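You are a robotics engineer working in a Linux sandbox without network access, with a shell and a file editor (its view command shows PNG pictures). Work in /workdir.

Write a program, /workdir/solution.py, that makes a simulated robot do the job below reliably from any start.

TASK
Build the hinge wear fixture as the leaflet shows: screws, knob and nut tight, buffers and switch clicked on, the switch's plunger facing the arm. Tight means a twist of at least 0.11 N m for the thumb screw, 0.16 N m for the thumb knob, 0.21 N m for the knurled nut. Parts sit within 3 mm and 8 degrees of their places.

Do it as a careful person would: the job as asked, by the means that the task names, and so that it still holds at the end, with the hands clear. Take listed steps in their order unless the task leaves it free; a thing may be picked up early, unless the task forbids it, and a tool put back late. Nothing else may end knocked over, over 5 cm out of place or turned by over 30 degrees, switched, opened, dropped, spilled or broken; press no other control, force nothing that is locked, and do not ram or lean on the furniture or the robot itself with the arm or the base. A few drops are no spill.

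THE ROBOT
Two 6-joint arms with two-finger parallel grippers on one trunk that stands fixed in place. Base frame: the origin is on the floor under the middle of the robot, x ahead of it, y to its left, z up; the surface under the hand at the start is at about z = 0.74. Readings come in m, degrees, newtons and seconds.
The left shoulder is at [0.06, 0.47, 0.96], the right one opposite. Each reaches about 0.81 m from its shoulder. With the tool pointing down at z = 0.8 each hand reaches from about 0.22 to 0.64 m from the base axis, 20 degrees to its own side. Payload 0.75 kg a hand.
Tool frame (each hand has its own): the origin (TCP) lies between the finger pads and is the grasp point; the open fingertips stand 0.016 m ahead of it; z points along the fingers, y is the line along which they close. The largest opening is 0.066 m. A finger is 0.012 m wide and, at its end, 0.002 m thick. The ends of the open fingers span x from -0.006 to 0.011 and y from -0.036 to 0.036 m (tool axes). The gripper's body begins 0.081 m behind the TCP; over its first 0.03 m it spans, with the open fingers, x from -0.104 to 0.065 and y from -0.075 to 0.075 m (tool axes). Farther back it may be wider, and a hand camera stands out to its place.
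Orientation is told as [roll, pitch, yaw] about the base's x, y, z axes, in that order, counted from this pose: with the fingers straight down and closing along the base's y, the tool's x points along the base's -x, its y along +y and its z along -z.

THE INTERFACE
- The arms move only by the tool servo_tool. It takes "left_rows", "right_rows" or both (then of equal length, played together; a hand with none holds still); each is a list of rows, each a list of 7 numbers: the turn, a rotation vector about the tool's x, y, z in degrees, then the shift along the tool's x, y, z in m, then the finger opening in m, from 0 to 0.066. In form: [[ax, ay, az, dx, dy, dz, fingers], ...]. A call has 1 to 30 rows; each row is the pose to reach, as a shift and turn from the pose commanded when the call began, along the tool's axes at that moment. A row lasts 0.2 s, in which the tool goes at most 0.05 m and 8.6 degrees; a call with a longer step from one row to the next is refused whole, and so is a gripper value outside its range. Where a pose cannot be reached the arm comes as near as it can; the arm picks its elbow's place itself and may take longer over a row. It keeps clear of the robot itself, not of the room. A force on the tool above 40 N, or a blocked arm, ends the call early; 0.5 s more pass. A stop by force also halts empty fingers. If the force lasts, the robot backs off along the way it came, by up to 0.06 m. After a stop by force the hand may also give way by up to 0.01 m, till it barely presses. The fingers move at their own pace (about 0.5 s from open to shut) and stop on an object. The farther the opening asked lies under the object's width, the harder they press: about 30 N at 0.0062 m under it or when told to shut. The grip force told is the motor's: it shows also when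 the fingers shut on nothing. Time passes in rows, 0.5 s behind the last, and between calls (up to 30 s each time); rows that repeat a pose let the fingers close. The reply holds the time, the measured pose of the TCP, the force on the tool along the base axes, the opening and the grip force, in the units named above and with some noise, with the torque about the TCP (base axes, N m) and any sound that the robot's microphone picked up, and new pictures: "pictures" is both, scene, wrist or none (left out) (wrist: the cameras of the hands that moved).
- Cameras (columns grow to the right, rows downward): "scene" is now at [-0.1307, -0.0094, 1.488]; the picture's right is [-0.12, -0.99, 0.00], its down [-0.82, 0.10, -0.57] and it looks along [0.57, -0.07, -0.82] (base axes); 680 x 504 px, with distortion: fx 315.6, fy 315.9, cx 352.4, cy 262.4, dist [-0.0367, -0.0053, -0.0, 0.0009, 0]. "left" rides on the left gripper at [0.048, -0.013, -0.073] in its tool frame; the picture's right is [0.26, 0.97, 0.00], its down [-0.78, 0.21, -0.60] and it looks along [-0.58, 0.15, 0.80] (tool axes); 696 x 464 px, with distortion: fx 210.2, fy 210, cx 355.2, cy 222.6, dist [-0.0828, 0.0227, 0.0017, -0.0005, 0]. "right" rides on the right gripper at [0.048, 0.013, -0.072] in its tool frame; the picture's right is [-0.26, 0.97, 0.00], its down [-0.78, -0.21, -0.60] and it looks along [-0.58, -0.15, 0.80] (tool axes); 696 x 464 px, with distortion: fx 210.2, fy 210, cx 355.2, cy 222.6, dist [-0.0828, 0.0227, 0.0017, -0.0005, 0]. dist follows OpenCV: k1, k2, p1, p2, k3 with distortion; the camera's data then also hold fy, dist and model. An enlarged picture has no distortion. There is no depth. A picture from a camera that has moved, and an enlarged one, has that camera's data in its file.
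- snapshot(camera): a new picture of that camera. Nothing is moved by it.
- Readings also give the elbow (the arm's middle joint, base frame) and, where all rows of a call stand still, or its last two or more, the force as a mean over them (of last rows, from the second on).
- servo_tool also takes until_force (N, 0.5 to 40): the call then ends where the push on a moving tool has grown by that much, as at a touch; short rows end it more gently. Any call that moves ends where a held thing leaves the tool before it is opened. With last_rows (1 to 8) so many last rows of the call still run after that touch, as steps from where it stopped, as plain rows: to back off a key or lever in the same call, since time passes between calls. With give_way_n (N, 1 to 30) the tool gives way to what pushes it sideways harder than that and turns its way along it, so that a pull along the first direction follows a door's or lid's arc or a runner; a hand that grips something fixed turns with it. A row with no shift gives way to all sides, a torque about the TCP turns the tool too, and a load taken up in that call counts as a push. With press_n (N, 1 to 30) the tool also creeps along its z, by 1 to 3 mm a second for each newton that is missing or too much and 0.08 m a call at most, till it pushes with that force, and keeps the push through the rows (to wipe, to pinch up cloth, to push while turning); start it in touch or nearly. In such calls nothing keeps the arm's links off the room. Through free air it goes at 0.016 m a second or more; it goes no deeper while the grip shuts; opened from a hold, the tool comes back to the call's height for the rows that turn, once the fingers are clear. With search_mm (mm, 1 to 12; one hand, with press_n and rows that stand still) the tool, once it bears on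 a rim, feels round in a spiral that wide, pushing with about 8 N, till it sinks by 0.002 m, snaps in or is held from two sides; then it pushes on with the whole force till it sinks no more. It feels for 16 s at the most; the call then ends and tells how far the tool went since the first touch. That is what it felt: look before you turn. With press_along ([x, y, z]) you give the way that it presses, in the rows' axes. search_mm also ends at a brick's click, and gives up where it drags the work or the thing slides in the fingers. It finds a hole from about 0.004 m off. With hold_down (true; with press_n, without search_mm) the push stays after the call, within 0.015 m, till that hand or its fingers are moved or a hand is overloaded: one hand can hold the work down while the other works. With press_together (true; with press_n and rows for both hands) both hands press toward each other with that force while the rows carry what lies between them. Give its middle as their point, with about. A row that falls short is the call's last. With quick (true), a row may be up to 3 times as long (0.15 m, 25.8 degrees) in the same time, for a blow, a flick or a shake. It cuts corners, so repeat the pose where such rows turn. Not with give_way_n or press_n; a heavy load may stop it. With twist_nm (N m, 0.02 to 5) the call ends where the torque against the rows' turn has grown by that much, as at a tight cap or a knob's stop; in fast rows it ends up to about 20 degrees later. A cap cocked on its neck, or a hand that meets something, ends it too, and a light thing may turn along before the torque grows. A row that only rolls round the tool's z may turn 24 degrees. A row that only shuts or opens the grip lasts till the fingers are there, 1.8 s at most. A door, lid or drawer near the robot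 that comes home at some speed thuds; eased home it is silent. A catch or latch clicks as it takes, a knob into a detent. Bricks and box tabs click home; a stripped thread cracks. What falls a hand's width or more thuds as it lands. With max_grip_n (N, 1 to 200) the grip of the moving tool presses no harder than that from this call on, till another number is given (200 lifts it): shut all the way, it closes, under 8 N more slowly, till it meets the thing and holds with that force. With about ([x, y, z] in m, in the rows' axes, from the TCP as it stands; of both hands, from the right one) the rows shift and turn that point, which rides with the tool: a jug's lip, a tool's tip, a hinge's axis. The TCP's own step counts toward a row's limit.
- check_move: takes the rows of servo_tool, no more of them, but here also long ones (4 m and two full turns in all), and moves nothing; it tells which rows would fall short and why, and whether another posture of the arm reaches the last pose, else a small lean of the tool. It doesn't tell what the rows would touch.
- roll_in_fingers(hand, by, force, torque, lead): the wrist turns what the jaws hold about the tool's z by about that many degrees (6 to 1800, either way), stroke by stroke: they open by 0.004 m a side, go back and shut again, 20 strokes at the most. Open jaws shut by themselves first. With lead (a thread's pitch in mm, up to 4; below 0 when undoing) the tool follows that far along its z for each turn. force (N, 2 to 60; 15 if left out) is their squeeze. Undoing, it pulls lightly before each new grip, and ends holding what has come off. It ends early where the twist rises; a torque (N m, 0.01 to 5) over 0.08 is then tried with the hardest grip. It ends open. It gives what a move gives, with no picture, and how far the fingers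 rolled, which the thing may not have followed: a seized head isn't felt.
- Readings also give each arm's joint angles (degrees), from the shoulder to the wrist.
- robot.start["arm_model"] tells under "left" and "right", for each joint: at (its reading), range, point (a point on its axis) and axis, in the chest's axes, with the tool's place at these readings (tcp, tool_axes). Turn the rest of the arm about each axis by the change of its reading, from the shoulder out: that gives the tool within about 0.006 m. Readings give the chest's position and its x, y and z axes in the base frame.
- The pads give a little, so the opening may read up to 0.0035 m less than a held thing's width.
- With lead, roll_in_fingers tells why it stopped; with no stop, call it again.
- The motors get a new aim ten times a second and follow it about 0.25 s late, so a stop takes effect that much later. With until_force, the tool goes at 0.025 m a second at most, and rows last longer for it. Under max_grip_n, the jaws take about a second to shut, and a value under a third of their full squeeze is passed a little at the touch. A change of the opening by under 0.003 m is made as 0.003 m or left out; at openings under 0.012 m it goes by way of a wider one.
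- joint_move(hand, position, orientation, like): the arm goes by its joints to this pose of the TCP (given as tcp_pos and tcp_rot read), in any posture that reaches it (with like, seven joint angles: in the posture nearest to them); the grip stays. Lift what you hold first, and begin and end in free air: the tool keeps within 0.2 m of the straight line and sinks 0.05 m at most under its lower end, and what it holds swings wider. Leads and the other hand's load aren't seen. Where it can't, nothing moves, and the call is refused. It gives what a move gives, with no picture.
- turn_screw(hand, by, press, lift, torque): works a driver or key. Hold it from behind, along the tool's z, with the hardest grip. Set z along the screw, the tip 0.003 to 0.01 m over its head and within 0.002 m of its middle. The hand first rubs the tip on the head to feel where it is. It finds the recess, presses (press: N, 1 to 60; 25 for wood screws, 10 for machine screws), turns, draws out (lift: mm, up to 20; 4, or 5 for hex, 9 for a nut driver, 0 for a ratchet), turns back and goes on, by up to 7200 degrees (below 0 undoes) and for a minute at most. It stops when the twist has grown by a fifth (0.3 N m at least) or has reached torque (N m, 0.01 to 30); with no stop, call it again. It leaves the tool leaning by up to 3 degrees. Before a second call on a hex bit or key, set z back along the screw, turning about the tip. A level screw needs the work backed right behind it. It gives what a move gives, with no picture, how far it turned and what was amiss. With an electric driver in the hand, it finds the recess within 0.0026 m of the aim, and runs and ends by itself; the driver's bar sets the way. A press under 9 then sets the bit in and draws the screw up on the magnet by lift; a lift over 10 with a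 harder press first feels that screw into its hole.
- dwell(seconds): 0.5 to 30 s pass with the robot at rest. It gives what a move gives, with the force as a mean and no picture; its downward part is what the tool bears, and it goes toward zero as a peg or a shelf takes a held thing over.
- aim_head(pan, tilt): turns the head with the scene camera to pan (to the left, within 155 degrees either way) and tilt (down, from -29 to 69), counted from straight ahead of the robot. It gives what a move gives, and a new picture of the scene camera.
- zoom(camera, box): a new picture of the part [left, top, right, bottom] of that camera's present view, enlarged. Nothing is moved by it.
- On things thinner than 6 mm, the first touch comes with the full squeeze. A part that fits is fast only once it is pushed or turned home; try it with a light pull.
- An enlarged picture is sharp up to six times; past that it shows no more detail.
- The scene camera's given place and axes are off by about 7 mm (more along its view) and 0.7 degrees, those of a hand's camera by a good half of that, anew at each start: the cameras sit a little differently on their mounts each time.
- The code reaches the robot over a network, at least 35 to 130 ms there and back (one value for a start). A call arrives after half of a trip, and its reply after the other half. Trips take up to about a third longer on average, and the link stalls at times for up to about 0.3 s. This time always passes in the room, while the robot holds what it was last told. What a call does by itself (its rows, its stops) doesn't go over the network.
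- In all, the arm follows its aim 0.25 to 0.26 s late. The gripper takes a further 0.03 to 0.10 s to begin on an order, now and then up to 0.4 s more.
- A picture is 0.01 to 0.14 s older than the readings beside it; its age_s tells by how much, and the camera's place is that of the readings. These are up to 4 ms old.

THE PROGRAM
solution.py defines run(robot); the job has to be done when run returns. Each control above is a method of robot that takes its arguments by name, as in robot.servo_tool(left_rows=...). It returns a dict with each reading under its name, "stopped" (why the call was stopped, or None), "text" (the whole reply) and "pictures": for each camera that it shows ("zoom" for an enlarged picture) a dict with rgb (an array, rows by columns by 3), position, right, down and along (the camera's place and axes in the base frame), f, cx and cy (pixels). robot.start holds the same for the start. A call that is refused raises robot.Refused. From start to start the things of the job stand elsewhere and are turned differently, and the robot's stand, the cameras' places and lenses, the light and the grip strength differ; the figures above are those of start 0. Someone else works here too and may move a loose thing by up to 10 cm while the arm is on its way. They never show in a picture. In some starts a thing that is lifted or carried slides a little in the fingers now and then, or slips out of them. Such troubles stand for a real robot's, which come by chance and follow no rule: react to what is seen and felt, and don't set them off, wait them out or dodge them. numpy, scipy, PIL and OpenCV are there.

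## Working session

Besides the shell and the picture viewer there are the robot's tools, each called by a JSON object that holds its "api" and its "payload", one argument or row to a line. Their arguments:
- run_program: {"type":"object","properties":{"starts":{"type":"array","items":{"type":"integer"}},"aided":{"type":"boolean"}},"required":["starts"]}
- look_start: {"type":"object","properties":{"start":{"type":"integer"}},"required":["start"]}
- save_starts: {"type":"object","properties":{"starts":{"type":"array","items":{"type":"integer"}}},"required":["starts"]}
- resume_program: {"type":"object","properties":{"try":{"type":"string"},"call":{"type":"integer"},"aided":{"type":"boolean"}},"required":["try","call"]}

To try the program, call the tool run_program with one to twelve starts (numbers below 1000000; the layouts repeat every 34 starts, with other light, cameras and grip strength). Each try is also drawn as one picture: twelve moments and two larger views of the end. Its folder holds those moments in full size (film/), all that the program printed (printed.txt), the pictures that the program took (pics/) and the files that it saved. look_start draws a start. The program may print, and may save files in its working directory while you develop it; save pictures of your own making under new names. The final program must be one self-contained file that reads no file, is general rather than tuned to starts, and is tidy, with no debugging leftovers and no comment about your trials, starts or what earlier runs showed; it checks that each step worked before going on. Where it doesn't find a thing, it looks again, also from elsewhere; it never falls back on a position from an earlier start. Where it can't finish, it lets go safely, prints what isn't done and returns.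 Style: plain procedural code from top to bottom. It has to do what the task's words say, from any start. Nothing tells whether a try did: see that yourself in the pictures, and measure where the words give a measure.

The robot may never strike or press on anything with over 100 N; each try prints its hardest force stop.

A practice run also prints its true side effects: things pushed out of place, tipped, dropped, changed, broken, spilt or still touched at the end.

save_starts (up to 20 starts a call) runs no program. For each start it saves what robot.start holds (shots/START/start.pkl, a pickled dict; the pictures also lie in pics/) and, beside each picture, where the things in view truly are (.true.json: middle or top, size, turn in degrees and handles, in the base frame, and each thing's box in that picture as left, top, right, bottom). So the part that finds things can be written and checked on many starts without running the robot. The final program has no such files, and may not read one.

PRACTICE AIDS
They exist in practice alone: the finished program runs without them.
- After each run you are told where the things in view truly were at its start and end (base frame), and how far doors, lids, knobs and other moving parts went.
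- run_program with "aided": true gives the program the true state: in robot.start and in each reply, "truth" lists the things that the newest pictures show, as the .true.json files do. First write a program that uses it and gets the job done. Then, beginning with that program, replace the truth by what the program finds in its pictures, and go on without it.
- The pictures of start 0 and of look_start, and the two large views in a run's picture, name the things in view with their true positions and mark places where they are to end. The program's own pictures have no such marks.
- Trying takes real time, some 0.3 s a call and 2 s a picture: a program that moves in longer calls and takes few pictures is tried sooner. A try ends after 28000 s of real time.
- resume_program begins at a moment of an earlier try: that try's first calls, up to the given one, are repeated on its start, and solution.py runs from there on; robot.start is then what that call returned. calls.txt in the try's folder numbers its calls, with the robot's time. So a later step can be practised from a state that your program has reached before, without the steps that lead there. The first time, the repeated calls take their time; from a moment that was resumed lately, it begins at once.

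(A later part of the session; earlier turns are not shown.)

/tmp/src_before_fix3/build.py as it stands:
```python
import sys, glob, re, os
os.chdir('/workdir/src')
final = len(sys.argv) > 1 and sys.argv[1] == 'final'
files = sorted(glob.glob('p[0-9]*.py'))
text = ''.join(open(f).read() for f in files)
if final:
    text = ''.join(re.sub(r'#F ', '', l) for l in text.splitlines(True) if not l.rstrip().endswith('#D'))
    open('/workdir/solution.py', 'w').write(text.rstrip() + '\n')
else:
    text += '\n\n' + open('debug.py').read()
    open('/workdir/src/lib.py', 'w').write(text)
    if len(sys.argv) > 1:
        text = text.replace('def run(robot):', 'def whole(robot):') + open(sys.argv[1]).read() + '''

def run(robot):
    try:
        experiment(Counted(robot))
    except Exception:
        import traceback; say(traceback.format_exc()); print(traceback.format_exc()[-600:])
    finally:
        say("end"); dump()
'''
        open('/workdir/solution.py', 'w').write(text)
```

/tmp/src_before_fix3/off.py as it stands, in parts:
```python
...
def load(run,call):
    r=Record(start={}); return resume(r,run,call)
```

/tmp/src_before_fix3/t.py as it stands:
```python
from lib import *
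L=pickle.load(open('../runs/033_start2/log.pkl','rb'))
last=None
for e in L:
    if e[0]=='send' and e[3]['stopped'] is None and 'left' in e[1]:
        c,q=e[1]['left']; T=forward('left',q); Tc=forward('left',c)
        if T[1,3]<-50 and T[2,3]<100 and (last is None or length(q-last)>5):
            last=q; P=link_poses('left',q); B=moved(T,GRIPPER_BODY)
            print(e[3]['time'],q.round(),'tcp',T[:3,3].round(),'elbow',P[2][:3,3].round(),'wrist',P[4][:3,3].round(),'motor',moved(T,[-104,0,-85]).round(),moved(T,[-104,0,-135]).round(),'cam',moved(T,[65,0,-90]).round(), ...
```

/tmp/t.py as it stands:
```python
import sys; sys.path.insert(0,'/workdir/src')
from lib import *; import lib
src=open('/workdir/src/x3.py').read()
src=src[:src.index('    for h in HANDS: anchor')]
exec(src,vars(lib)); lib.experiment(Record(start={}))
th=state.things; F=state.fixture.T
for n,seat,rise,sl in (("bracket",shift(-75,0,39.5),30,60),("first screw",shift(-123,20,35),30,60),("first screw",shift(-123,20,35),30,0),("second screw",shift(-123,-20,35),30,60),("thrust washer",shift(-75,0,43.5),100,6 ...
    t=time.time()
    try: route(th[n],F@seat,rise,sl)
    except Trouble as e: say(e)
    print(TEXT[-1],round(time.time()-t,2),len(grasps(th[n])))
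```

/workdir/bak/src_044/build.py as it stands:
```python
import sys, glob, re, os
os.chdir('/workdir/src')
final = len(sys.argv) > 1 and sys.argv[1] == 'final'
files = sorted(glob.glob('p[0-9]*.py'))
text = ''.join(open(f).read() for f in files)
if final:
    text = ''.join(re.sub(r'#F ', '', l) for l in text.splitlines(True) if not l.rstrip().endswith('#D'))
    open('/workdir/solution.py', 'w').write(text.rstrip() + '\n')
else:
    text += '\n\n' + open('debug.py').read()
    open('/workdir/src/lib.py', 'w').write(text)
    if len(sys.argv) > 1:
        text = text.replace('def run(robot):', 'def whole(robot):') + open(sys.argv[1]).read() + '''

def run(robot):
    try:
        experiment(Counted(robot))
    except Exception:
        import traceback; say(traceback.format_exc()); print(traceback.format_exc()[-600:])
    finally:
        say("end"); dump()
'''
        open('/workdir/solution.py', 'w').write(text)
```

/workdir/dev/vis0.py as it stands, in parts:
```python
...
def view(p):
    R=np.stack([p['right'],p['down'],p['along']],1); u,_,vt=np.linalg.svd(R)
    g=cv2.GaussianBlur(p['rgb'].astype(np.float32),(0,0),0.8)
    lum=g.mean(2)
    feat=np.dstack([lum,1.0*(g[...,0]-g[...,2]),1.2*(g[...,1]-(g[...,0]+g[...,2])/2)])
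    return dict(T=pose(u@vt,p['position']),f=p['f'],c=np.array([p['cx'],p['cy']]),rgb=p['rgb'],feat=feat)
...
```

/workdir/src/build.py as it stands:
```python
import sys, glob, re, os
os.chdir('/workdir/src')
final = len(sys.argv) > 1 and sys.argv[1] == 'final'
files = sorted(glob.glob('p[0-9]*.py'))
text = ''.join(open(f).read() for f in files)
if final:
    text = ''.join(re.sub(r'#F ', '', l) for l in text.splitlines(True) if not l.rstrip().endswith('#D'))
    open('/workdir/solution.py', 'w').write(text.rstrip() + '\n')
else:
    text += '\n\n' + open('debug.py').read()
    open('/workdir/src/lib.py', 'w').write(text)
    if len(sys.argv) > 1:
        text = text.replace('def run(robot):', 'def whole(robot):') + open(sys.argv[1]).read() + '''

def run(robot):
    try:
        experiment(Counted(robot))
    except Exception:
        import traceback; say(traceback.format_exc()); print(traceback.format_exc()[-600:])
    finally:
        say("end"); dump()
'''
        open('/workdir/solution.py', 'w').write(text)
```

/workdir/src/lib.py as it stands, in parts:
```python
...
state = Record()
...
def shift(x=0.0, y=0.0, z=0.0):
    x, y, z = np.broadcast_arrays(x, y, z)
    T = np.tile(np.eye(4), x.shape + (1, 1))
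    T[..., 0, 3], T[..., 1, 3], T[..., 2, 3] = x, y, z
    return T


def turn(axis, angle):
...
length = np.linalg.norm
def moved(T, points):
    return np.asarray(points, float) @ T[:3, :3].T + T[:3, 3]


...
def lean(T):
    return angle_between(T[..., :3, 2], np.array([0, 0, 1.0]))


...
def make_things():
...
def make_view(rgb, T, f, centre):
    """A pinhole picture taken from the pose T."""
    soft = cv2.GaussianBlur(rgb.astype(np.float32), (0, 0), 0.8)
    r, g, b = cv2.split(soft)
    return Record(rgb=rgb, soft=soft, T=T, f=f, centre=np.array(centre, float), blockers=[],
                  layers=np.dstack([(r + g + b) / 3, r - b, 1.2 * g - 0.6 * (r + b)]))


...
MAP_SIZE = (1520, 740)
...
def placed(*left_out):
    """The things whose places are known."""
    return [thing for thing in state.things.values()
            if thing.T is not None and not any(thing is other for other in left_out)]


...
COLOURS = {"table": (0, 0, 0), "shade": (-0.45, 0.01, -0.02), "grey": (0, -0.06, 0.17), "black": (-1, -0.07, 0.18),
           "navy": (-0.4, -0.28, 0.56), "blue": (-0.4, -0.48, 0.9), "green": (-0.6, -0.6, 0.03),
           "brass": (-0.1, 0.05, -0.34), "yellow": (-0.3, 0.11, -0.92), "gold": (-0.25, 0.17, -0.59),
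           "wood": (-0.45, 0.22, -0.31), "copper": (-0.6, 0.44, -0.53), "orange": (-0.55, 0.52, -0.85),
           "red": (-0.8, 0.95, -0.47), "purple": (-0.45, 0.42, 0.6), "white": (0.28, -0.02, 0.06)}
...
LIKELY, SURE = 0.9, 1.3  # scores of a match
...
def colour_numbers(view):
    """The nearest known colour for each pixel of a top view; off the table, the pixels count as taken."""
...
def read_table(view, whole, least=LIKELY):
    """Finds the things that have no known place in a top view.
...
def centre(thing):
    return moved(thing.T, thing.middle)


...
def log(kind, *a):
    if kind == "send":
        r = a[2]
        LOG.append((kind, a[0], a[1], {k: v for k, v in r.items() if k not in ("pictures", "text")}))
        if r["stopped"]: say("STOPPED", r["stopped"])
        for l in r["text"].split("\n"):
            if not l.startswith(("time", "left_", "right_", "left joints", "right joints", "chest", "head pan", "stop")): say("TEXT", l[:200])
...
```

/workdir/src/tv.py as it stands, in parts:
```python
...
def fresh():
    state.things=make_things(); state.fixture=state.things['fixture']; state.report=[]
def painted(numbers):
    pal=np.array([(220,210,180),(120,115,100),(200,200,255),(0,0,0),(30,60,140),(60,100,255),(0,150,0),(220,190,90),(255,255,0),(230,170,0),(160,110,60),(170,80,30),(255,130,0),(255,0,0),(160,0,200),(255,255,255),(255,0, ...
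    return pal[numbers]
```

```bash
cd /workdir/src; cat t.py; echo ------; cat tv.py; echo -----; cat off.py; echo ----; cat dry.py; echo; cat x14.py; cat x12.py; cat ed.py
```

```text
from off import *
import pickle
data=pickle.load(open('/tmp/tops.pkl','rb')); seen=set(); tiles=[]
th=make_things()
M=np.array([[1 / 3, 1, -0.5], [1 / 3, -1, -0.5], [1 / 3, 0, 1]])
for run,rgb,T,f,c,P in data:
    n=int(run.split('start')[1])
    if n in seen: continue
    seen.add(n); v=make_view(rgb,T,f,c)
    if n==21: P['bracket']=shift(405,5,0)@turn('z',13); P['gold disc']=shift(488,-521,0)
    out=[]; row=[]
    for name,pts,r in (('bracket',[(-35,0,5),(-10,18,5),(-10,-18,5),(-35,18,5),(-35,-18,5)],55),('gold disc',circle(11,12)[::6],26),('bearing',circle(9,14)[::6],21)):
        if P[name] is None: out.append('-'); row.append(np.zeros((60,60,3),np.uint8)); continue
        px=project(v,moved(P[name],pts)).round().astype(int); cen=project(v,moved(P[name],th[name].solids[0].middle)).round().astype(int)
        col=v.soft[px[:,1],px[:,0]]
        area=v.soft[max(cen[1]-90,0):cen[1]+90,max(cen[0]-90,0):cen[0]+90].reshape(-1,3); tab=np.median(area,0)
        rel=np.median(np.log(col+8)@M-np.log(tab+8)@M,0)
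        out.append('%5.2f %5.2f %5.2f'%tuple(rel)+' %3d %3d %3d'%tuple(np.median(col,0)))
        row.append(cv2.resize(rgb[cen[1]-r:cen[1]+r,cen[0]-r:cen[0]+r],(60,60)))
    if float(out[0][:5])>-0.1 or n==21: print(n,' | '.join(out),'tab',tab.round())
    t=np.hstack(row); cv2.putText(t,str(n),(0,10),0,0.4,(255,0,0),1); tiles.append(t)
while len(tiles)%8: tiles.append(0*tiles[0])
cv2.imwrite('/tmp/m.png',np.vstack([np.hstack(tiles[i:i+8]) for i in range(0,len(tiles),8)])[...,::-1])
------
"""offline: the k-th top view of a run"""
from off import *
import replay, glob, os
def topview(run,k=0):
    d=f'/workdir/runs/{run}/pics/'
    fs=sorted(glob.glob(d+'*.png'),key=lambda f:int(os.path.basename(f).split('_')[0]))
    i=[i for i,f in enumerate(fs) if f.endswith('scene.png') and '/000_' not in f][k]
    p=replay.loadpic(fs[i]); Z=iter(fs[i+1:i+9])
    state.robot=Record(zoom=lambda **k:{"pictures":{"zoom":replay.loadpic(next(Z))}})
    return top_view(make_view(p["rgb"],told_pose(p),p["f"],(p["cx"],p["cy"])),"scene")
def fresh():
    state.things=make_things(); state.fixture=state.things['fixture']; state.report=[]
def painted(numbers):
    pal=np.array([(220,210,180),(120,115,100),(200,200,255),(0,0,0),(30,60,140),(60,100,255),(0,150,0),(220,190,90),(255,255,0),(230,170,0),(160,110,60),(170,80,30),(255,130,0),(255,0,0),(160,0,200),(255,255,255),(255,0,255)],np.uint8)
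    return pal[numbers]
-----
from lib import *
def load(run,call):
    r=Record(start={}); return resume(r,run,call)
----
from off import *
import lib
N=[0,1,2,3,4,5,7,8,12,13,17,18]
def dfetch(thing,seat,aside=False):
    for _ in range(7):
        m=route(thing,seat,aside)
        if not m.final: thing.T=m.place
        if m.final or aside: return m
    raise Trouble('loop')
for n in [int(a) for a in sys.argv[1:]] or N:
    load('031',114); t0=time.time()
    for a in state.arms.values(): a.errors*=0
    Ts,state.spare,state.surroundings=pickle.load(open(f'/workdir/dev/lay{n}.pkl','rb')); spare=state.spare.copy()
    for k,t in state.things.items(): t.T,t.base=Ts[k],None
    TEXT.clear()
    try:
        goal=working_place(); F=state.fixture
        print(n,'from',to_twist(F.T)[2:5].round(),round(reach_cost(F.T),1),'to',to_twist(goal)[2:5].round(),round(reach_cost(goal),1))
        if reach_cost(F.T)>=reach_cost(goal)+3:
            distances=lane(goal); berths={name: 55 if name == "switch" else 10 for name in STEPS}
            for t in sorted([t for t in placed() if least_under(t,distances)<berths.get(t.name,0)],key=lambda t:berths[t.name]-t.height):
                state.spare[distances<berths[t.name]+8]=0
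                dfetch(t,goal@on_fixture(t),True)
            map_room()
            near=-np.sign(F.T[0,1]); hook,grip=HANDS if near<0 else HANDS[::-1]
            for hand,point in ((grip,(128.1,near*50,44)),(hook,(-103,near*20,39.5))):
                t=pulling_tool(hand,moved(F.T,point),(moved(goal,point)-moved(F.T,point))*[1,1,0],hand==hook); say('route pull',hand,(180-lean(t)).round(),heading(t[:3,2]).round())
            move_fixture(goal); state.spare=spare
        for name,task in STEPS.items():
            t=state.things[name]
            dfetch(t,seat_of(t))
            t.base=state.things[task.base]; t.T=seat_of(t)
    except Trouble as e: say('route TROUBLE',e)
    import re
    out=[]
    first_pull=min([i for i,l in enumerate(TEXT) if 'pull' in l]+[99])
    for n2,l in enumerate(TEXT):
        l=l.split('route ')[1]; l=re.sub(r'grip \[.*?\] costs','',l); l=re.sub(r'\s+',' ',l).replace('tilt ','').replace('.0 ',' ')
        nums=[float(x) for x in re.findall(r'[\d.]+',l.split('[')[-1])] if 'pull' not in l and 'TROUBLE' not in l else [9]
        if ('final' not in l and not (n2<first_pull)) or max(nums)>4: out.append(l)
    print('   ',' | '.join(out),round(time.time()-t0),flush=True)

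def drop_on(thing, base, point):
    move = fetch(thing, seat_of(thing)); hand = move.hand
    place = base.T @ shift(*point)
    tool = holding_pose(hand, place, move.put)
    bring_over(hand, shift(z=60) @ tool); slide(hand, tool); let_go(hand); thing.T = None
    survey(); say("dropped", thing.name, "found" if thing.T is not None else "missing"); checkpoint("dropped")
def experiment(robot):
    if robot.start["time"] > 520:
        th = resume(robot, "040_start37", 393)
        thing = th["second screw"]; let_go("left"); thing.base, thing.T = th["bracket"], seat_of(thing) @ shift(z=2.8)
        def go(thing):
            if not state.setbacks: check_seat("left", thing, 5.5)
            mount(thing)
        persist(go, thing); checkpoint("mounted second screw")
        return
    th = resume(robot, "040_start49", 148)
    drop_on(th["first screw"], th["bracket"], (-40, 4, 12))
    persist(mount, th["first screw"]); checkpoint("mounted first screw")
    persist(mount, th["second screw"]); checkpoint("mounted second screw")
    drop_on(th["thrust washer"], th["bracket"], (-23, 10, 14))
    for name in ("thrust washer", "bearing", "door arm"):
        persist(mount, th[name]); checkpoint("mounted " + name)
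    drop_on(th["bush"], th["door arm"], (70, 0, 13))
    persist(mount, th["bush"]); checkpoint("mounted bush")
    drop_on(th["sleeve"], th["door arm"], (90, 0, 13))
    persist(mount, th["sleeve"]); checkpoint("mounted sleeve")
def experiment(robot):
    whole(robot)
def sub(f,*pairs):
    s=open(f).read()
    for a,b in zip(pairs[::2],pairs[1::2]):
        assert a in s,(f,a)
        s=s.replace(a,b)
    open(f,'w').write(s)
def between(f,a,b,new):
    s=open(f).read(); i=s.index(a); j=s.index(b,i) if b else len(s); open(f,'w').write(s[:i]+new+s[j:])
```

```bash
cd /workdir/src; sed -i "s/    if float(out\[0\]\[:5\])>-0.1 or n==21:/    if out[0]=='-' or float(out[0][:5])>-0.1 or n==21:/" t.py; python t.py; cat p2_shapes.py
```

```text
0 -0.08  0.05 -0.35 201 185 114 |  0.11  0.06 -0.39 249 229 138 |  0.03  0.01 -0.71 243 224  94 tab [183. 170. 152.]
12 -0.05  0.04 -0.31 188 171 112 | -0.40  0.17 -0.65 155 124  60 |  0.15 -0.04 -0.71 219 191  62 tab [149. 125.  90.]
4 -0.08  0.04 -0.33 210 192 117 | -0.36  0.16 -0.62 182 148  71 | -0.17  0.08 -0.99 240 212  64 tab [195. 187. 159.]
5  0.02  0.02 -0.27 254 231 146 | -0.34  0.15 -0.58 211 167  81 | -0.10 -0.00 -0.67 254 235  98 tab [224. 207. 176.]
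6 -0.02  0.05 -0.30 213 191 124 | -0.12  0.15 -0.57 230 186  95 | -0.06  0.07 -0.77 246 214  87 tab [194. 181. 160.]
9  0.00  0.02 -0.21 253 244 173 |  0.03  0.03 -0.25 253 241 166 | -0.10  0.00 -0.58 254 248 120 tab [231. 226. 202.]
11  0.01  0.04 -0.30 221 203 129 | -0.03  0.12 -0.52 242 204 107 | -0.02  0.06 -0.70 246 221  94 tab [192. 184. 159.]
15 - | -0.26  0.16 -0.54 254 207 107 | -0.03 -0.11 -0.30 253 254 139 tab [249. 223. 178.]
35 -0.06  0.05 -0.35 217 194 114 | -0.24  0.14 -0.54 205 169  86 | -0.01  0.05 -0.74 252 224  84 tab [193. 181. 146.]
36  0.00  0.03 -0.28 236 218 136 | -0.36  0.16 -0.62 204 165  78 | -0.10  0.04 -0.80 254 232  86 tab [211. 201. 171.]
39  0.03  0.03 -0.31 230 218 144 | -0.35  0.15 -0.57 182 153  81 | -0.10  0.06 -0.76 238 220  91 tab [197. 193. 174.]
40 -0.02  0.06 -0.35 208 193 116 | -0.09  0.12 -0.52 218 189  99 | -0.05  0.06 -0.78 238 219  84 tab [186. 182. 156.]
41 -0.06  0.04 -0.34 229 206 122 | -0.35  0.16 -0.62 200 159  74 | -0.11  0.05 -0.82 245 217  77 tab [202. 188. 156.]
45 -0.03  0.05 -0.33 248 220 134 | -0.01 -0.01 -0.34 254 239 143 | -0.05 -0.05 -0.58 253 249 113 tab [225. 210. 180.]
47 -0.00  0.03 -0.28 227 216 142 | -0.36  0.16 -0.58 194 162  83 |  0.14 -0.11 -0.43 244 231  99 tab [194. 164. 117.]
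52 -0.02  0.05 -0.31 188 172 113 | -0.14  0.16 -0.57 191 155  81 | -0.11  0.08 -0.88 212 187  68 tab [168. 161. 145.]
43  0.01  0.02 -0.24 241 233 157 | - | -0.11  0.02 -0.65 245 236 104 tab [216. 212. 184.]
49  0.13 -0.01 -0.20 251 240 159 | -0.25  0.14 -0.54 206 170  87 |  0.07 -0.08 -0.29 254 254 141 tab [224. 206. 162.]
75 -0.02  0.04 -0.30 236 219 142 | -0.31  0.16 -0.61 206 168  84 | -0.12  0.07 -0.89 252 223  78 tab [201. 193. 169.]
21  0.02 -0.06 -0.16 253 247 169 |  0.04 -0.06 -0.17 254 247 168 |  0.18 -0.18 -0.24 254 247 133 tab [213. 173. 131.]
23  0.03  0.04 -0.29 225 205 133 | -0.34  0.16 -0.61 187 149  72 | -0.05  0.06 -0.83 240 212  77 tab [185. 173. 148.]
28 -0.07  0.02 -0.29 247 230 144 | -0.28  0.15 -0.56 235 197 102 | -0.14 -0.02 -0.74 254 250  97 tab [230. 222. 192.]
30 -0.06  0.04 -0.32 210 188 120 | -0.16  0.15 -0.57 219 176  91 | -0.14  0.08 -0.95 240 208  69 tab [192. 180. 159.]
def ring_shape(r, low, high, bore, hub=0):
    """A ring, perhaps on a narrower hub that goes down to z = 0."""
    shape = [solid(cylinder(r, low, high)), mark(circle(r, high)), mark(circle(bore, high)), mark(circle(r, low), -1)]
    if hub:
        return shape + [solid(cylinder(hub, 0.3, low + 0.5)), mark(circle(hub, 0.3), -1), mark(circle(bore, 0.3), -1)]
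    return shape + [mark(circle(bore, low), -1)]


def rectangle(x0, x1, y, z):
    return mark(np.array([(x0, -y, z), (x1, -y, z), (x1, y, z), (x0, y, z)], float))


def finger_shape(opening):
    shape = []
    for side in (1, -1):
        g = opening / 2
        neck = [(-16.2, g + 3.9, -25), (16.3, g + 3.9, -25), (-16.2, g + 14, -25), (16.3, g + 20, -25)]
        shape.append(solid(np.array(box(-1.9, 8.1, g, g + 1.65, 15.7, 15.7) + neck) * [1, side, 1]))
    return shape


def filled(low, high, step):
    """Points that fill the space between two rectangles, each given as x0, x1, y0, y1, z."""
    def spread(a, b, size):
        return np.linspace(a, b, int(abs(size) / step) + 2)
    return np.array([(x, y, z) for x0, x1, y0, y1, z in spread(low, high, high[4] - low[4])
                     for x in spread(x0, x1, x1 - x0) for y in spread(y0, y1, y1 - y0)])


def grip_at(point, width, flaw=0, spins=(0,)):
    """A place to grip a thing: the pads' middle, the width there, the cost of mounting it so, the turns about z."""
    return Record(point=np.array(point, float), width=width, flaw=flaw, spins=spins)


def make_thing(name, colours, shape, grips=(), is_round=False, even=False):
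    """A thing of the job. The first colour is that of its first piece, the last one that of the others.

    An even thing has two like ends.
    """
    solids = [piece for piece in shape if piece.planes is not None]
    bounds = [(piece.points.min(0), piece.points.max(0)) for piece in solids]
    cloud = np.vstack([filled([a[0], b[0], a[1], b[1], a[2]], [a[0], b[0], a[1], b[1], b[2]], 12) for a, b in bounds])
    return Record(name=name, colours=colours.split(), shape=shape, solids=solids, grips=grips,
                  width=grips[0].width if grips else 0, round=is_round, even=even, stands="screw" not in name,
                  cloud=cloud, middle=(cloud.min(0) + cloud.max(0)) / 2, height=cloud[:, 2].max(),
                  T=None, base=None, guesses=[], sought_at=[])


def round_grips(width, heights):
    return [grip_at((0, 0, z), width, 5 * k) for k, z in enumerate(heights)]


def make_ring(name, colour, r, height, grip_heights, bore=4.55, hub=0, hub_height=0):
    shape = ring_shape(r, hub_height + 0.3, height - 0.3, bore, hub)
    ring = make_thing(name, colour, shape, round_grips(2 * r, grip_heights), True, even=not hub)
    ring.height = height
    return ring


def make_things():
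    fixture = [solid(box(-155, 155, -75, 75, 1.7, 16.2, 2.8)),
               solid(box(-140.8, -53.2, -30.8, 30.8, 16, 42.5), opaque=False),
               solid(box(-140, -54, -30, 30, 16, 39.4), seen=False),
               solid(box(-3.3, 43.3, 37.7, 66.3, 16, 54.9)),
               solid(box(73.2, 97, -24.5, 24.5, 16, 61.6)),
               solid(box(-85, 46, -60.5, -52, 16, 16.2), seen=False, opaque=False)]  # the lettering
    bracket = [solid(box(-62, 18, -27, 27, 0, 5, 0.5)), solid(cylinder(4, 4.5, 85, 1)), rectangle(-61.5, 17.5, 26.5, 5)]
    for side in (1, -1):
        fixture += [solid(box(73.2, 97, 19.8 * side, 25 * side, 61.6, 69)),
                    solid(cylinder(7.85, 15, 55.2, 0.8, 128.1, 50 * side)),
                    solid(cylinder(3.85, 54, 67, 1, 128.1, 50 * side)), mark(circle(3, 39.5, -123, 20 * side))]
        bracket.append(mark(circle(3.8, 5, -48, 20 * side)))
    rack = [solid(box(-25, 195, -25, 75, 0, 8)), solid(cylinder(10.7, 7.5, 21, 0, 0, 50)), mark(circle(7.3, 21, 0, 50))]
    for x in (0, 60):
        rack.append(solid(box(x - 5.4, x + 5.4, -17.6, 17.6, 7.5, 16)))
    for x in (120, 170):
        rack += [solid(cylinder(5, 7.5, 25, 0, x)), mark(circle(3.4, 25, x))]
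    door_arm = [solid(box(-20, 190, -17, 17, 0, 10)), solid(cylinder(4, 9.5, 65, 1, 160)), mark(circle(7.4, 10)),
                rectangle(-20, 190, 17, 10)]
    screw = [solid(cylinder(10, 12.9, 28, 1.45)), solid(cylinder(2.8, 0, 13.5, 1.2)), solid(cylinder(5.5, 12, 13.5)),
             mark(circle(8.5, 28)), mark(circle(5.5, 12), -1)]
    switch = [solid(box(-20, 20, -11, 11, 0, 27, 1.2)),
              solid(moved(shift(z=18) @ turn("x", 90), cylinder(5, 10, 21, 0.8)))]
    buffer = [solid(np.vstack([cylinder(11, 0, 18.7), circle(8.05, 21.7)])), mark(circle(8.05, 21.7)),
              mark(circle(4, 0), -1)]
    switch_grips = [grip_at((0, 2, 19), 40, 0, (90, 270))]
    switch_grips += [grip_at((x, 0, 23), 22, 2, (0, 180)) for x in (-14.5, 14.5)]
    stud_grip = grip_at((160, 0, 48), PIN_WIDTH, np.inf, [*range(45, 136, 15), *range(225, 316, 15)])
    things = [make_thing("fixture", "navy grey", fixture), make_thing("rack", "wood", rack),
              make_thing("bracket", "brass grey", bracket, [grip_at((0, 0, 55), PIN_WIDTH, 0, range(0, 360, 15))]),
              make_thing("door arm", "grey grey", door_arm, [grip_at((90, 0, 8), 34, 0, [180]), stud_grip]),
              make_thing("switch", "green grey", switch, switch_grips),
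              make_ring("black disc", "black", 28, 12, [9], 4.8), make_ring("silver disc", "grey", 23, 12, [9], 4.8),
              make_ring("gold disc", "gold/brass", 18, 12, [9], 4.8),
              make_ring("knob", "blue", 16.2, 16, (12, 7), 4.3, 9, 5.6),
              make_ring("nut", "black", 14.2, 16, (12, 7), 4.3, 8, 5.6),
              make_ring("bearing", "yellow/gold", 14, 14, [9.5]), make_ring("sleeve", "red", 9, 20, [10])]
    for which in ("first", "second"):
        things += [make_thing(which + " screw", "purple grey", screw, round_grips(19, (22, 17)), True),
                   make_thing(which + " buffer", "orange", buffer, round_grips(22, [11]), True)]
    things += [make_ring("thrust washer", "copper/wood", 13, 4, (3, 7)), make_ring("top washer", "grey", 11, 4, (3, 7)),
               make_ring("bush", "grey", 12, 18.6, (17, 10), hub=7, hub_height=10.7)]
    return {thing.name: thing for thing in things}
```

View /tmp/m.png

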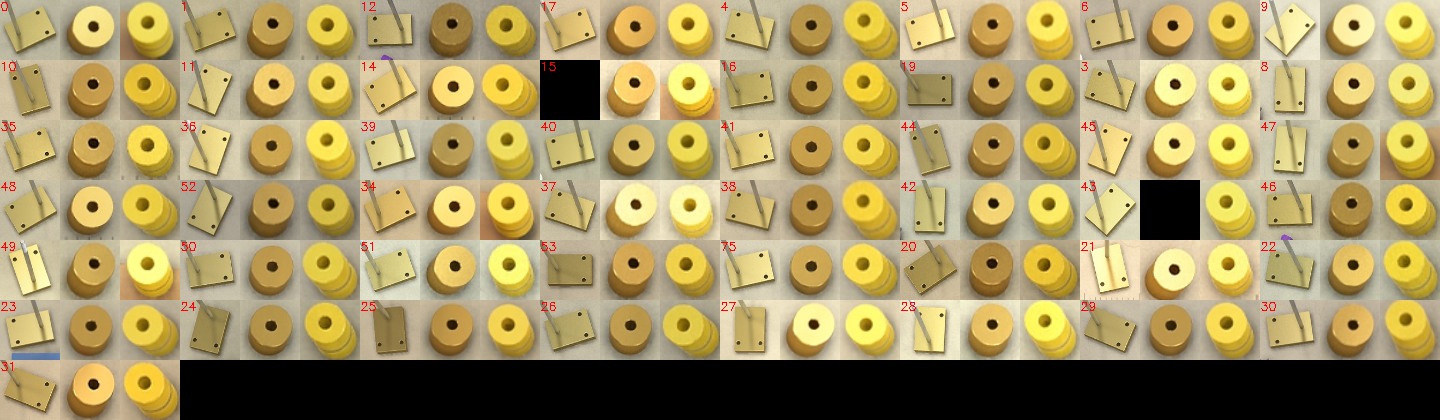

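```bash
cd /workdir/src; cat > t.py <<'EOF'
from tv import *
import pickle
data=pickle.load(open('/tmp/tops.pkl','rb')); seen=set(); tiles=[]
for run,rgb,T,f,c,P in data:
    n=int(run.split('start')[1])
    if n in seen: continue
    seen.add(n)
    miss_=[k for k,v in P.items() if v is None]
    if miss_: print(run,miss_)
    if n in (15,21,43):
        v=make_view(rgb,T,f,c); num=colour_numbers(v)
        tiles.append(np.hstack([rgb[100:700,100:1420],painted(num)[100:700,100:1420]]))
cv2.imwrite('/tmp/m.png',cv2.resize(np.vstack(tiles),None,fx=0.7,fy=0.7,interpolation=cv2.INTER_AREA)[...,::-1])
EOF
python t.py
```

```text
037_start15 ['bracket']
040_start43 ['gold disc']
044_start21 ['bracket']
```

View /tmp/m.png

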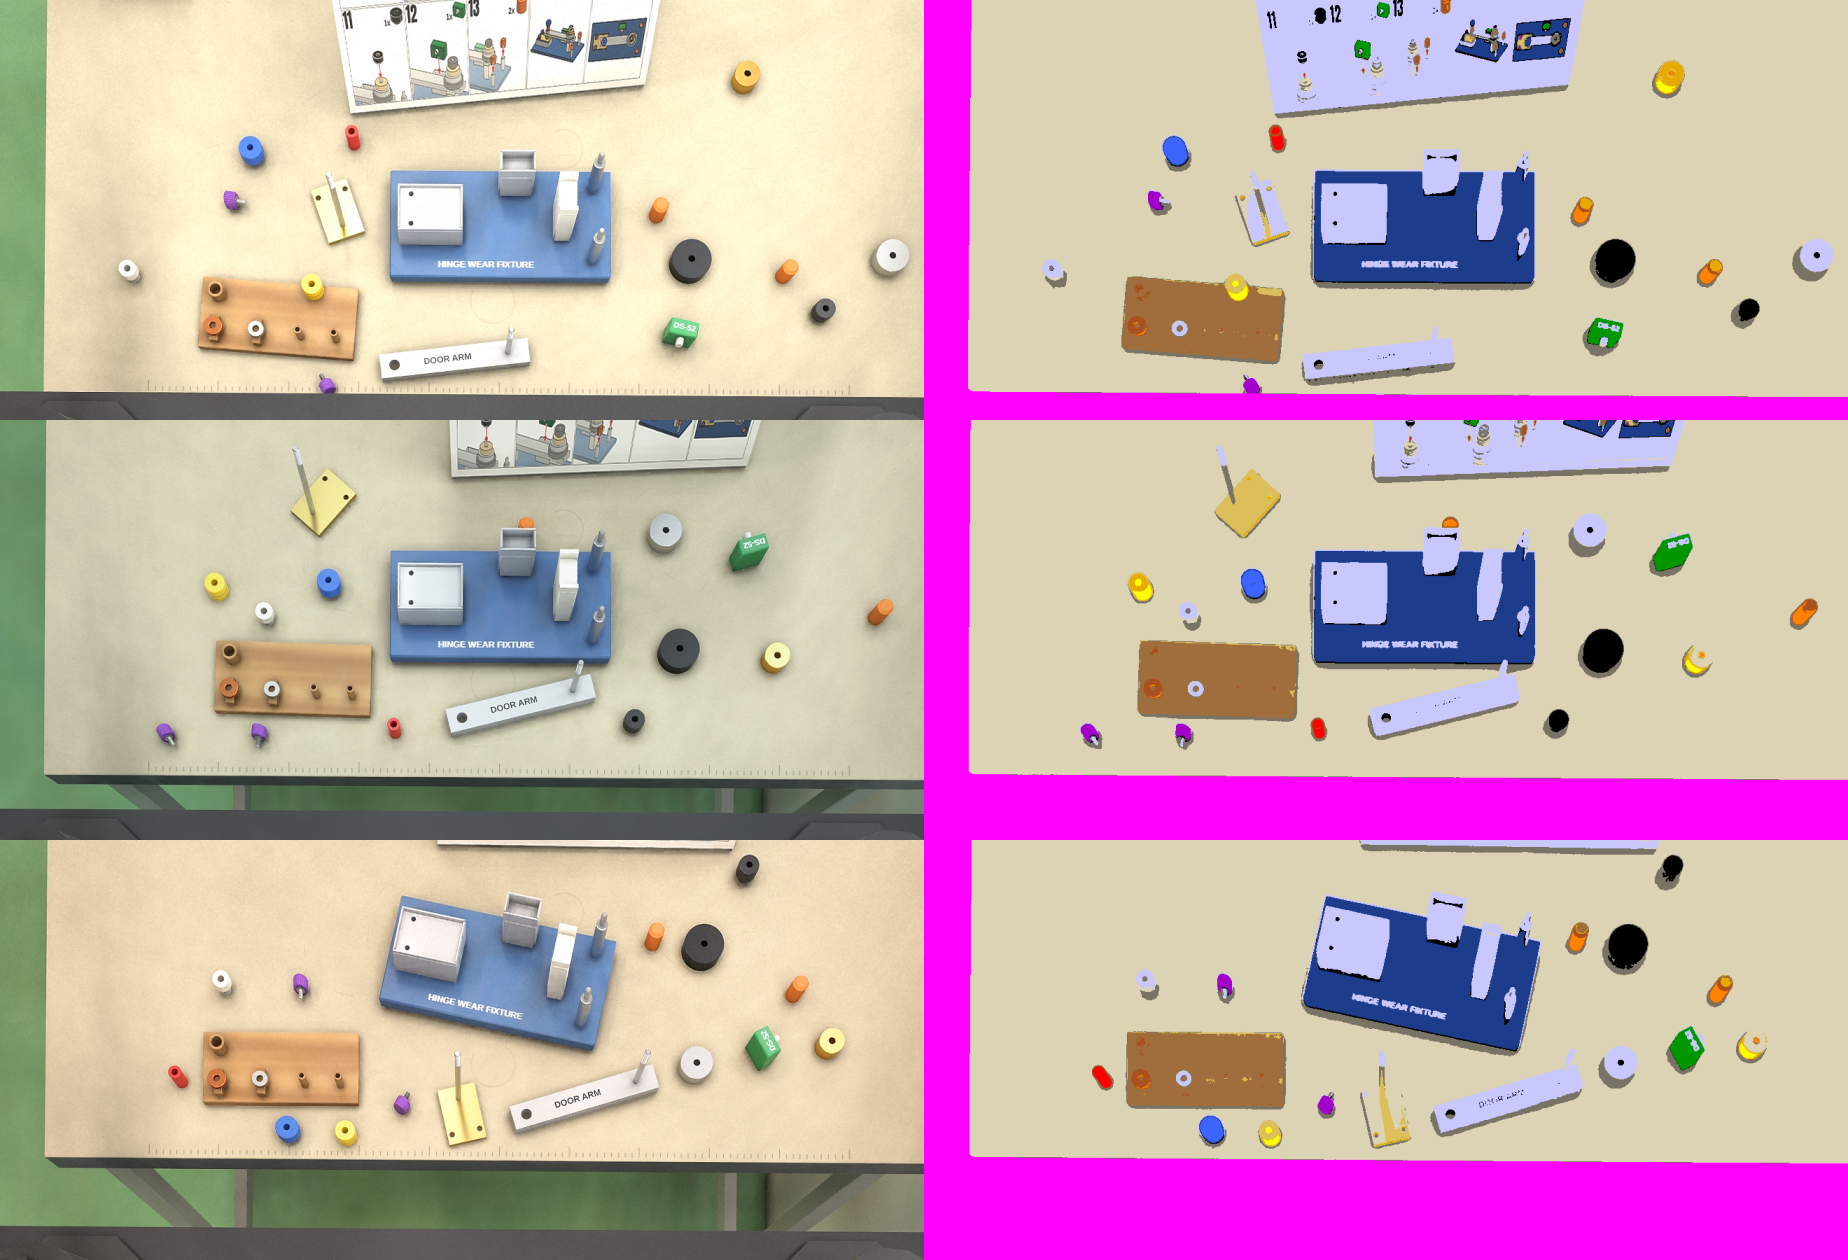

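```bash
cd /workdir/src; cat > t.py <<'EOF'
from tv import *
import pickle
data=pickle.load(open('/tmp/tops.pkl','rb')); seen=set(); tiles=[]
th=make_things()
M=np.array([[1 / 3, 1, -0.5], [1 / 3, -1, -0.5], [1 / 3, 0, 1]],np.float32)
def tablemap(view):
    colours = np.log(view.soft + 8) @ M
    small, lit = colours[::4, ::4], view.layers[::4, ::4, 0] > 60
    table = np.median(small[40:130, 40:340][lit[40:130, 40:340]], axis=0)
    for tolerance in (2.5, 1.5, 1):
        bare = length((small - table) / [0.14, 0.025, 0.04], axis=2)[..., None] < tolerance
        sums = sum(cv2.GaussianBlur(np.dstack([small * bare, bare]), (0, 0), s) * k for s, k in ((8, 1), (40, 0.05)))
        table = sums[..., :3] / (sums[..., 3:] + 1e-9)
    return colours, cv2.resize(table, MAP_SIZE)
for run,rgb,T,f,c,P in data:
    n=int(run.split('start')[1])
    if n in seen: continue
    seen.add(n)
    v=make_view(rgb,T,f,c); col,tab=tablemap(v); num=colour_numbers(v)
    tabrgb=np.exp(tab@np.linalg.inv(M))-8
    on=num==0
    line='%3d table max %s 99%% %s'%(n,tabrgb[on].max(0).round(),np.percentile(v.soft[on],99,axis=0).round())
    if n==21: P['bracket']=shift(405,5,0)@turn('z',13); P['gold disc']=shift(488,-521,0)
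    clip=(v.soft[...,1]>235)&(v.soft[...,0]>245)&(num>=0)
    rel=(col-tab)
    y=clip&(v.soft[...,2]<215)&(length(rel*[0.25,1.4,1],axis=2)>0.06)
    line+=' glare px %d'%y.sum()
    if y.sum()>100:
        line+=' classes '+str({list(COLOURS)[k]:int((num[y]==k).sum()) for k in np.unique(num[y]) if (num[y]==k).sum()>30})
        bad=y&(num<3)
        if bad.sum()>30: line+='\n       bad rel %s rgb %s tab %s'%(np.percentile(rel[bad],[10,50,90],axis=0).round(2).tolist(),np.median(v.soft[bad],0).round(),np.median(tabrgb[bad],0).round())
    print(line)
EOF
python t.py
```

```text
  0 table max [199. 196. 172.] 99% [202. 198. 174.] glare px 0
  1 table max [198. 188. 157.] 99% [200. 191. 159.] glare px 0
 12 table max [185. 177. 159.] 99% [187. 180. 161.] glare px 0
 17 table max [221. 203. 170.] 99% [224. 205. 172.] glare px 57
  4 table max [205. 197. 169.] 99% [208. 199. 171.] glare px 0
  5 table max [234. 218. 185.] 99% [236. 221. 187.] glare px 1336 classes {'table': 271, 'brass': 781, 'gold': 284}
       bad rel [[0.1, -0.07, -0.19], [0.11, -0.06, -0.17], [0.13, -0.05, -0.15]] rgb [254. 251. 173.] tab [221. 205. 174.]
  6 table max [202. 190. 168.] 99% [204. 192. 170.] glare px 0
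  9 table max [235. 230. 207.] 99% [237. 232. 210.] glare px 3846 classes {'table': 55, 'brass': 3461, 'gold': 329}
       bad rel [[0.0, -0.01, -0.18], [0.02, -0.0, -0.17], [0.09, 0.0, -0.16]] rgb [251. 247. 185.] tab [233. 228. 205.]
 10 table max [221. 206. 174.] 99% [222. 208. 176.] glare px 0
 11 table max [199. 191. 165.] 99% [203. 195. 168.] glare px 0
 14 table max [226. 209. 170.] 99% [229. 212. 172.] glare px 9354 classes {'grey': 9354}
       bad rel [[0.19, -0.04, 0.12], [0.21, -0.03, 0.12], [0.24, -0.03, 0.12]] rgb [248. 236. 213.] tab [212. 195. 158.]
 15 table max [254. 249. 212.] 99% [255. 251. 214.] glare px 1482 classes {'table': 879, 'grey': 52, 'brass': 544}
       bad rel [[0.01, -0.05, -0.07], [0.04, -0.05, -0.01], [0.05, 0.01, 0.03]] rgb [253. 252. 205.] tab [251. 237. 200.]
 16 table max [203. 195. 163.] 99% [207. 198. 166.] glare px 0
 19 table max [189. 182. 161.] 99% [193. 185. 164.] glare px 0
  3 table max [247. 237. 204.] 99% [249. 240. 206.] glare px 1292 classes {'brass': 1281}
  8 table max [221. 214. 190.] 99% [224. 217. 193.] glare px 171 classes {'brass': 171}
 35 table max [211. 200. 169.] 99% [214. 203. 171.] glare px 0
 36 table max [224. 214. 183.] 99% [226. 216. 185.] glare px 26
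 39 table max [205. 203. 184.] 99% [208. 206. 187.] glare px 6
 40 table max [193. 190. 163.] 99% [195. 192. 165.] glare px 0
 41 table max [219. 207. 173.] 99% [221. 210. 175.] glare px 0
 44 table max [217. 209. 186.] 99% [221. 212. 189.] glare px 0
 45 table max [233. 219. 188.] 99% [237. 223. 191.] glare px 1213 classes {'brass': 1190}
 47 table max [213. 210. 184.] 99% [216. 213. 187.] glare px 0
 48 table max [204. 195. 170.] 99% [206. 198. 172.] glare px 0
 52 table max [174. 167. 150.] 99% [177. 170. 153.] glare px 0
 34 table max [225. 204. 166.] 99% [227. 205. 168.] glare px 945 classes {'grey': 826, 'brass': 119}
       bad rel [[0.19, -0.05, 0.12], [0.2, -0.04, 0.13], [0.27, -0.03, 0.13]] rgb [249. 235. 214.] tab [215. 195. 159.]
 37 table max [247. 239. 212.] 99% [249. 241. 215.] glare px 1338 classes {'table': 248, 'brass': 1090}
       bad rel [[-0.0, -0.03, -0.18], [0.02, -0.02, -0.17], [0.02, -0.01, -0.15]] rgb [254. 249. 179.] tab [238. 229. 199.]
 38 table max [209. 195. 167.] 99% [211. 197. 168.] glare px 0
 42 table max [204. 204. 181.] 99% [208. 208. 184.] glare px 113 classes {'gold': 113}
 43 table max [219. 216. 190.] 99% [223. 220. 193.] glare px 410 classes {'table': 151, 'brass': 50, 'gold': 209}
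       bad rel [[0.1, -0.03, -0.17], [0.1, -0.02, -0.14], [0.11, -0.01, -0.12]] rgb [245. 248. 186.] tab [213. 210. 184.]
 46 table max [210. 202. 171.] 99% [212. 204. 173.] glare px 0
 49 table max [240. 233. 198.] 99% [243. 236. 201.] glare px 2740 classes {'table': 1002, 'brass': 1737}
       bad rel [[0.09, -0.04, -0.18], [0.16, -0.02, -0.14], [0.18, -0.01, -0.08]] rgb [254. 248. 177.] tab [210. 201. 168.]
 50 table max [204. 198. 175.] 99% [207. 200. 177.] glare px 0
 51 table max [225. 227. 203.] 99% [228. 230. 206.] glare px 455 classes {'brass': 42, 'gold': 412}
 53 table max [200. 188. 162.] 99% [205. 192. 164.] glare px 0
 75 table max [221. 214. 188.] 99% [223. 216. 189.] glare px 45
 20 table max [211. 196. 163.] 99% [214. 199. 166.] glare px 0
 21 table max [246. 226. 192.] 99% [250. 230. 195.] glare px 4385 classes {'table': 3314, 'grey': 50, 'brass': 1021}
       bad rel [[0.02, -0.09, -0.18], [0.04, -0.07, -0.14], [0.07, -0.06, -0.03]] rgb [254. 249. 175.] tab [242. 221. 187.]
 22 table max [210. 209. 186.] 99% [213. 212. 189.] glare px 0
 23 table max [202. 191. 166.] 99% [206. 194. 169.] glare px 0
 24 table max [199. 192. 168.] 99% [202. 196. 171.] glare px 0
 25 table max [203. 189. 160.] 99% [205. 191. 162.] glare px 0
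 26 table max [197. 191. 167.] 99% [200. 194. 170.] glare px 0
 27 table max [246. 235. 204.] 99% [248. 238. 207.] glare px 1295 classes {'brass': 1254}
 28 table max [246. 242. 212.] 99% [249. 244. 214.] glare px 1658 classes {'brass': 1209, 'yellow': 344, 'gold': 105}
 29 table max [209. 198. 176.] 99% [211. 201. 178.] glare px 0
 30 table max [201. 189. 167.] 99% [204. 192. 170.] glare px 0
 31 table max [220. 199. 165.] 99% [222. 200. 167.] glare px 4
```

```bash
cd /workdir/src; nproc; cat > reg.py <<'EOF'
from tv import *
import pickle, multiprocessing as mp
data=pickle.load(open('/tmp/tops.pkl','rb')); seen=set(); D=[]
for d in data:
    n=int(d[0].split('start')[1])
    if n not in seen: seen.add(n); D.append(d)
def one(i):
    run,rgb,T,f,c,P=D[i]
    cv2.setNumThreads(1)
    v=make_view(rgb,T,f,c); fresh(); state.setbacks=0
    read_table(v,True)
    sc={n:s for n,s in state.report}
    if len(placed())<len(state.things): read_table(v,False,SURE); sc.update({n:s for n,s in state.report if n not in sc})
    out=[]
    for k,t in state.things.items():
        if t.T is None: out.append(k+' MISSING'); continue
        if P[k] is None: out.append('%s new %s'%(k,centre(t).round())); continue
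        alt=[P[o] for o in P if o.split()[-1]==k.split()[-1] and k.split()[-1] in('screw','buffer') and P[o] is not None] or [P[k]]
        d=min(length(centre(t)[:2]-moved(A,t.middle)[:2]) for A in alt)
        if d>9 or (t.round and t.stands and abs(lean(t.T)-lean(P[k]))>10): out.append('%s off %d %s lean %d'%(k,d,centre(t).round(),lean(t.T)))
    s=' '.join('%.2f'%sc[k][0,0] if k in sc and len(sc[k]) else ' -  ' for k in ('bracket','gold disc','bearing'))
    return '%s %s %s'%(run,s,'; '.join(out)), {k:(sc[k][0,0] if k in sc and len(sc[k]) else 0) for k in state.things}
if __name__=='__main__':
    with mp.Pool(int(os.environ.get('NP',4))) as p: R=p.map(one,range(len(D)))
    for l,s in R:
        if len(l.split())>4 or min(s[k] for k in ('bracket','gold disc','bearing'))<1.45: print(l)
    print({k:round(float(min(s[k] for _,s in R)),2) for k in R[0][1]})
EOF
python build.py x12.py >/dev/null; time OMP_NUM_THREADS=1 OPENBLAS_NUM_THREADS=1 python reg.py
```

```text
2
Still running in the background as job /tmp/bash_jobs.1000/0088256c203e (pid 13863).
```

```bash
cd /workdir; cat cl.py; python cl.py 044_start20 620 760 | cut -c1-220 | head -90; ls runs/044_start20 runs/044_start20/film
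```

```text
"""cl.py RUN from to [skip-regex] : compact log between calls"""
import sys,re
run,a,b=sys.argv[1],int(sys.argv[2]),int(sys.argv[3]); skip=sys.argv[4] if len(sys.argv)>4 else 'zzz'
out=[]
for l in open(f'/workdir/runs/{run}/say.txt'):
    m=re.match(r'\[(\d+)\|\d+s\] (.*)',l)
    if not m or not a<=int(m[1])<=b or re.search(skip+'|truth|TEXT',m[2]): continue
    t=re.sub(r'-?\d+\.\d*(e-?\d+)?',lambda x:('%.2f'%float(x[0]) if 0<float(x[0])<1 and '/' in m[2] else '%.1f'%float(x[0])).rstrip('0').rstrip('.').replace('-0','0',1) if abs(float(x[0]))<0.05 else ('%.2f' if '/' in m[2] or 'stroke' in m[2] or 'snug' in m[2] else '%.1f')%float(x[0]),m[2])
    t=re.sub(r'view (\d+) \d+',r'v\1',re.sub(r'\s+',' ',t)).replace('[ ','[').replace(' ]',']').replace('checkpoint','ck').replace('np.float64','').strip()
    out.append(t[:130])
print(' | '.join(out))
v82 seat fixture 1.00/402 | fixture [0 0 0.1] [0 0 0] | v83 check thrust washer 0.96/124 | check thrust washer [0 0.2 0 -0.7 -0.8 -0.6] | ck put thrust washer 621 | ck mounted thrust washer 621 | route bearing left final
runs/044_start20:
calls.txt
ck_150.pkl
ck_197.pkl
ck_207.pkl
ck_225.pkl
ck_230.pkl
ck_268.pkl
ck_288.pkl
ck_293.pkl
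ck_406.pkl
ck_416.pkl
ck_431.pkl
ck_436.pkl
ck_582.pkl
ck_592.pkl
ck_616.pkl
ck_621.pkl
ck_631.pkl
ck_650.pkl
ck_655.pkl
ck_671.pkl
ck_674.pkl
ck_688.pkl
ck_697.pkl
ck_706.pkl
ck_715.pkl
ck_724.pkl
ck_79.pkl
film
film.png
log.pkl
pics
printed.txt
say.txt
solution.py
views.pkl

runs/044_start20/film:
00_0s.png
01_60s.png
02_113s.png
03_164s.png
04_260s.png
05_383s.png
06_595s.png
07_815s.png
08_1057s.png
09_1237s.png
10_1338s.png
11_1394s.png
```

```bash
cd /workdir; python cl.py 044_start20 655 700 'settle|down' | fold -w 200; cat vw.py; sed -n '655,690p' runs/044_start20/calls.txt | cut -c1-150
```

```text
v91 check bearing 0.97/140 | check bearing [0.3 -0.2 0 -0.1 0.3 -2.5] | ck put bearing 655 | ck mounted bearing 655 | route door arm left [685.0 320.0 0] tilt 30.0 30.0 grip [160.0 0 48.0] costs [2.8 
0.6 6.7] | v92 spot door arm 0.98/371 | spot [-1.1 -0.3 1.1] [0 0 0.1] at [620.9 209.6 33.6] 0 | v93 spot door arm 0.98/412 | spot [0.1 0.2 0.2] [0 0 0] at [620.9 209.8 33.8] 0 | v94 hold door arm 1.0
0/333 | hold gap 7.2 turn [-1.3 0.5 -0.3] shift [0.1 0.8 1.6] | slipped? 0 0.1 | v95 hold door arm 0.04/308 | SETBACK the door arm sits badly in the fingers | ck setback 671 | STOPPED stopped in row 1
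5 (left hand): the held thing left the tool; the commanded pose is now the measured one | SETBACK stopped in row 15 (left hand): the held thing left the tool; the commanded pose is now the measured on
e | ck setback 674 | view 96 table; missing [] weak [] odd [('door arm', 86, 19)] | goal [0 0 -90.0 400.0 40.0 0] 0.2 now [0 0 -92.2 401.6 45.5 0] 0.5 | SETBACK there is no way to take the door arm to
 its place | ck setback 688 | view 97 table; missing [] weak [] odd [('door arm', 86, 19)] | goal [0 0 -90.0 400.0 40.0 0] 0.2 now [0 0 -92.2 401.6 45.5 0] 0.5 | SETBACK there is no way to take the do
or arm to its place | ck setback 697
import sys,pickle,cv2,numpy as np,glob
# vw.py rundir cols scale ids(1-5,7)
d=glob.glob('/workdir/runs/'+sys.argv[1]+'*')[-1]; V=pickle.load(open(d+'/views.pkl','rb')); cols=int(sys.argv[2]); sc=float(sys.argv[3]); ids=[]
for a in sys.argv[4].split(','):
    b=[int(x) for x in a.split('-')]; ids+=range(b[0],b[-1]+1)
ims=[]
for i in ids:
    if i not in V: continue
    m=cv2.resize(cv2.imdecode(V[i],1),None,fx=sc,fy=sc,interpolation=cv2.INTER_AREA); cv2.putText(m,str(i),(3,m.shape[0]-5),0,0.6,(0,255,255),2); ims.append(m)
w=max(m.shape[1] for m in ims);h=max(m.shape[0] for m in ims); W=np.zeros((h*((len(ims)+cols-1)//cols),w*cols,3),np.uint8)
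for i,m in enumerate(ims): W[i//cols*h:i//cols*h+m.shape[0],i%cols*w:i%cols*w+m.shape[1]]=m
cv2.imwrite('/tmp/m.png',W)
655 1221.9 s zoom
656 1230.9 s servo_tool
657 1237.2 s servo_tool
658 1238.0 s joint_move
659 1238.0 s zoom
660 1239.7 s servo_tool
661 1239.7 s zoom
662 1241.0 s servo_tool
663 1242.5 s servo_tool
664 1243.9 s servo_tool
665 1247.2 s servo_tool
666 1247.3 s zoom
667 1254.4 s servo_tool
668 1260.9 s servo_tool
669 1266.9 s servo_tool
670 1267.6 s joint_move
671 1267.7 s zoom
672 1269.8 s servo_tool
673 1274.1 s servo_tool
674 1274.9 s joint_move
675 1275.9 s servo_tool
676 1277.2 s servo_tool
677 1279.1 s servo_tool
678 1282.2 s servo_tool
679 1283.0 s joint_move
680 1284.0 s aim_head
681 1284.1 s zoom
682 1284.2 s zoom
683 1284.3 s zoom
684 1284.3 s zoom
685 1284.5 s zoom
686 1284.5 s zoom
687 1284.6 s zoom
688 1284.7 s zoom
689 1311.3 s aim_head
690 1311.4 s zoom
```

```bash
cd /workdir; python vw.py 044_start20 3 0.8 92-96; python - <<'EOF'
import cv2,numpy as np
a=cv2.imread('/tmp/m.png'); print(a.shape)
EOF
ls runs/044_start20/pics | tail -60 | head -30
```

```text
(1184, 3648, 3)
743_zoom.json
743_zoom.png
744_zoom.json
744_zoom.png
745_zoom.json
745_zoom.png
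746_scene.json
746_scene.png
747_zoom.json
747_zoom.png
748_zoom.json
748_zoom.png
749_zoom.json
749_zoom.png
750_zoom.json
750_zoom.png
751_zoom.json
751_zoom.png
752_zoom.json
752_zoom.png
753_zoom.json
753_zoom.png
754_zoom.json
754_zoom.png
755_scene.json
755_scene.png
756_zoom.json
756_zoom.png
757_zoom.json
757_zoom.png
```

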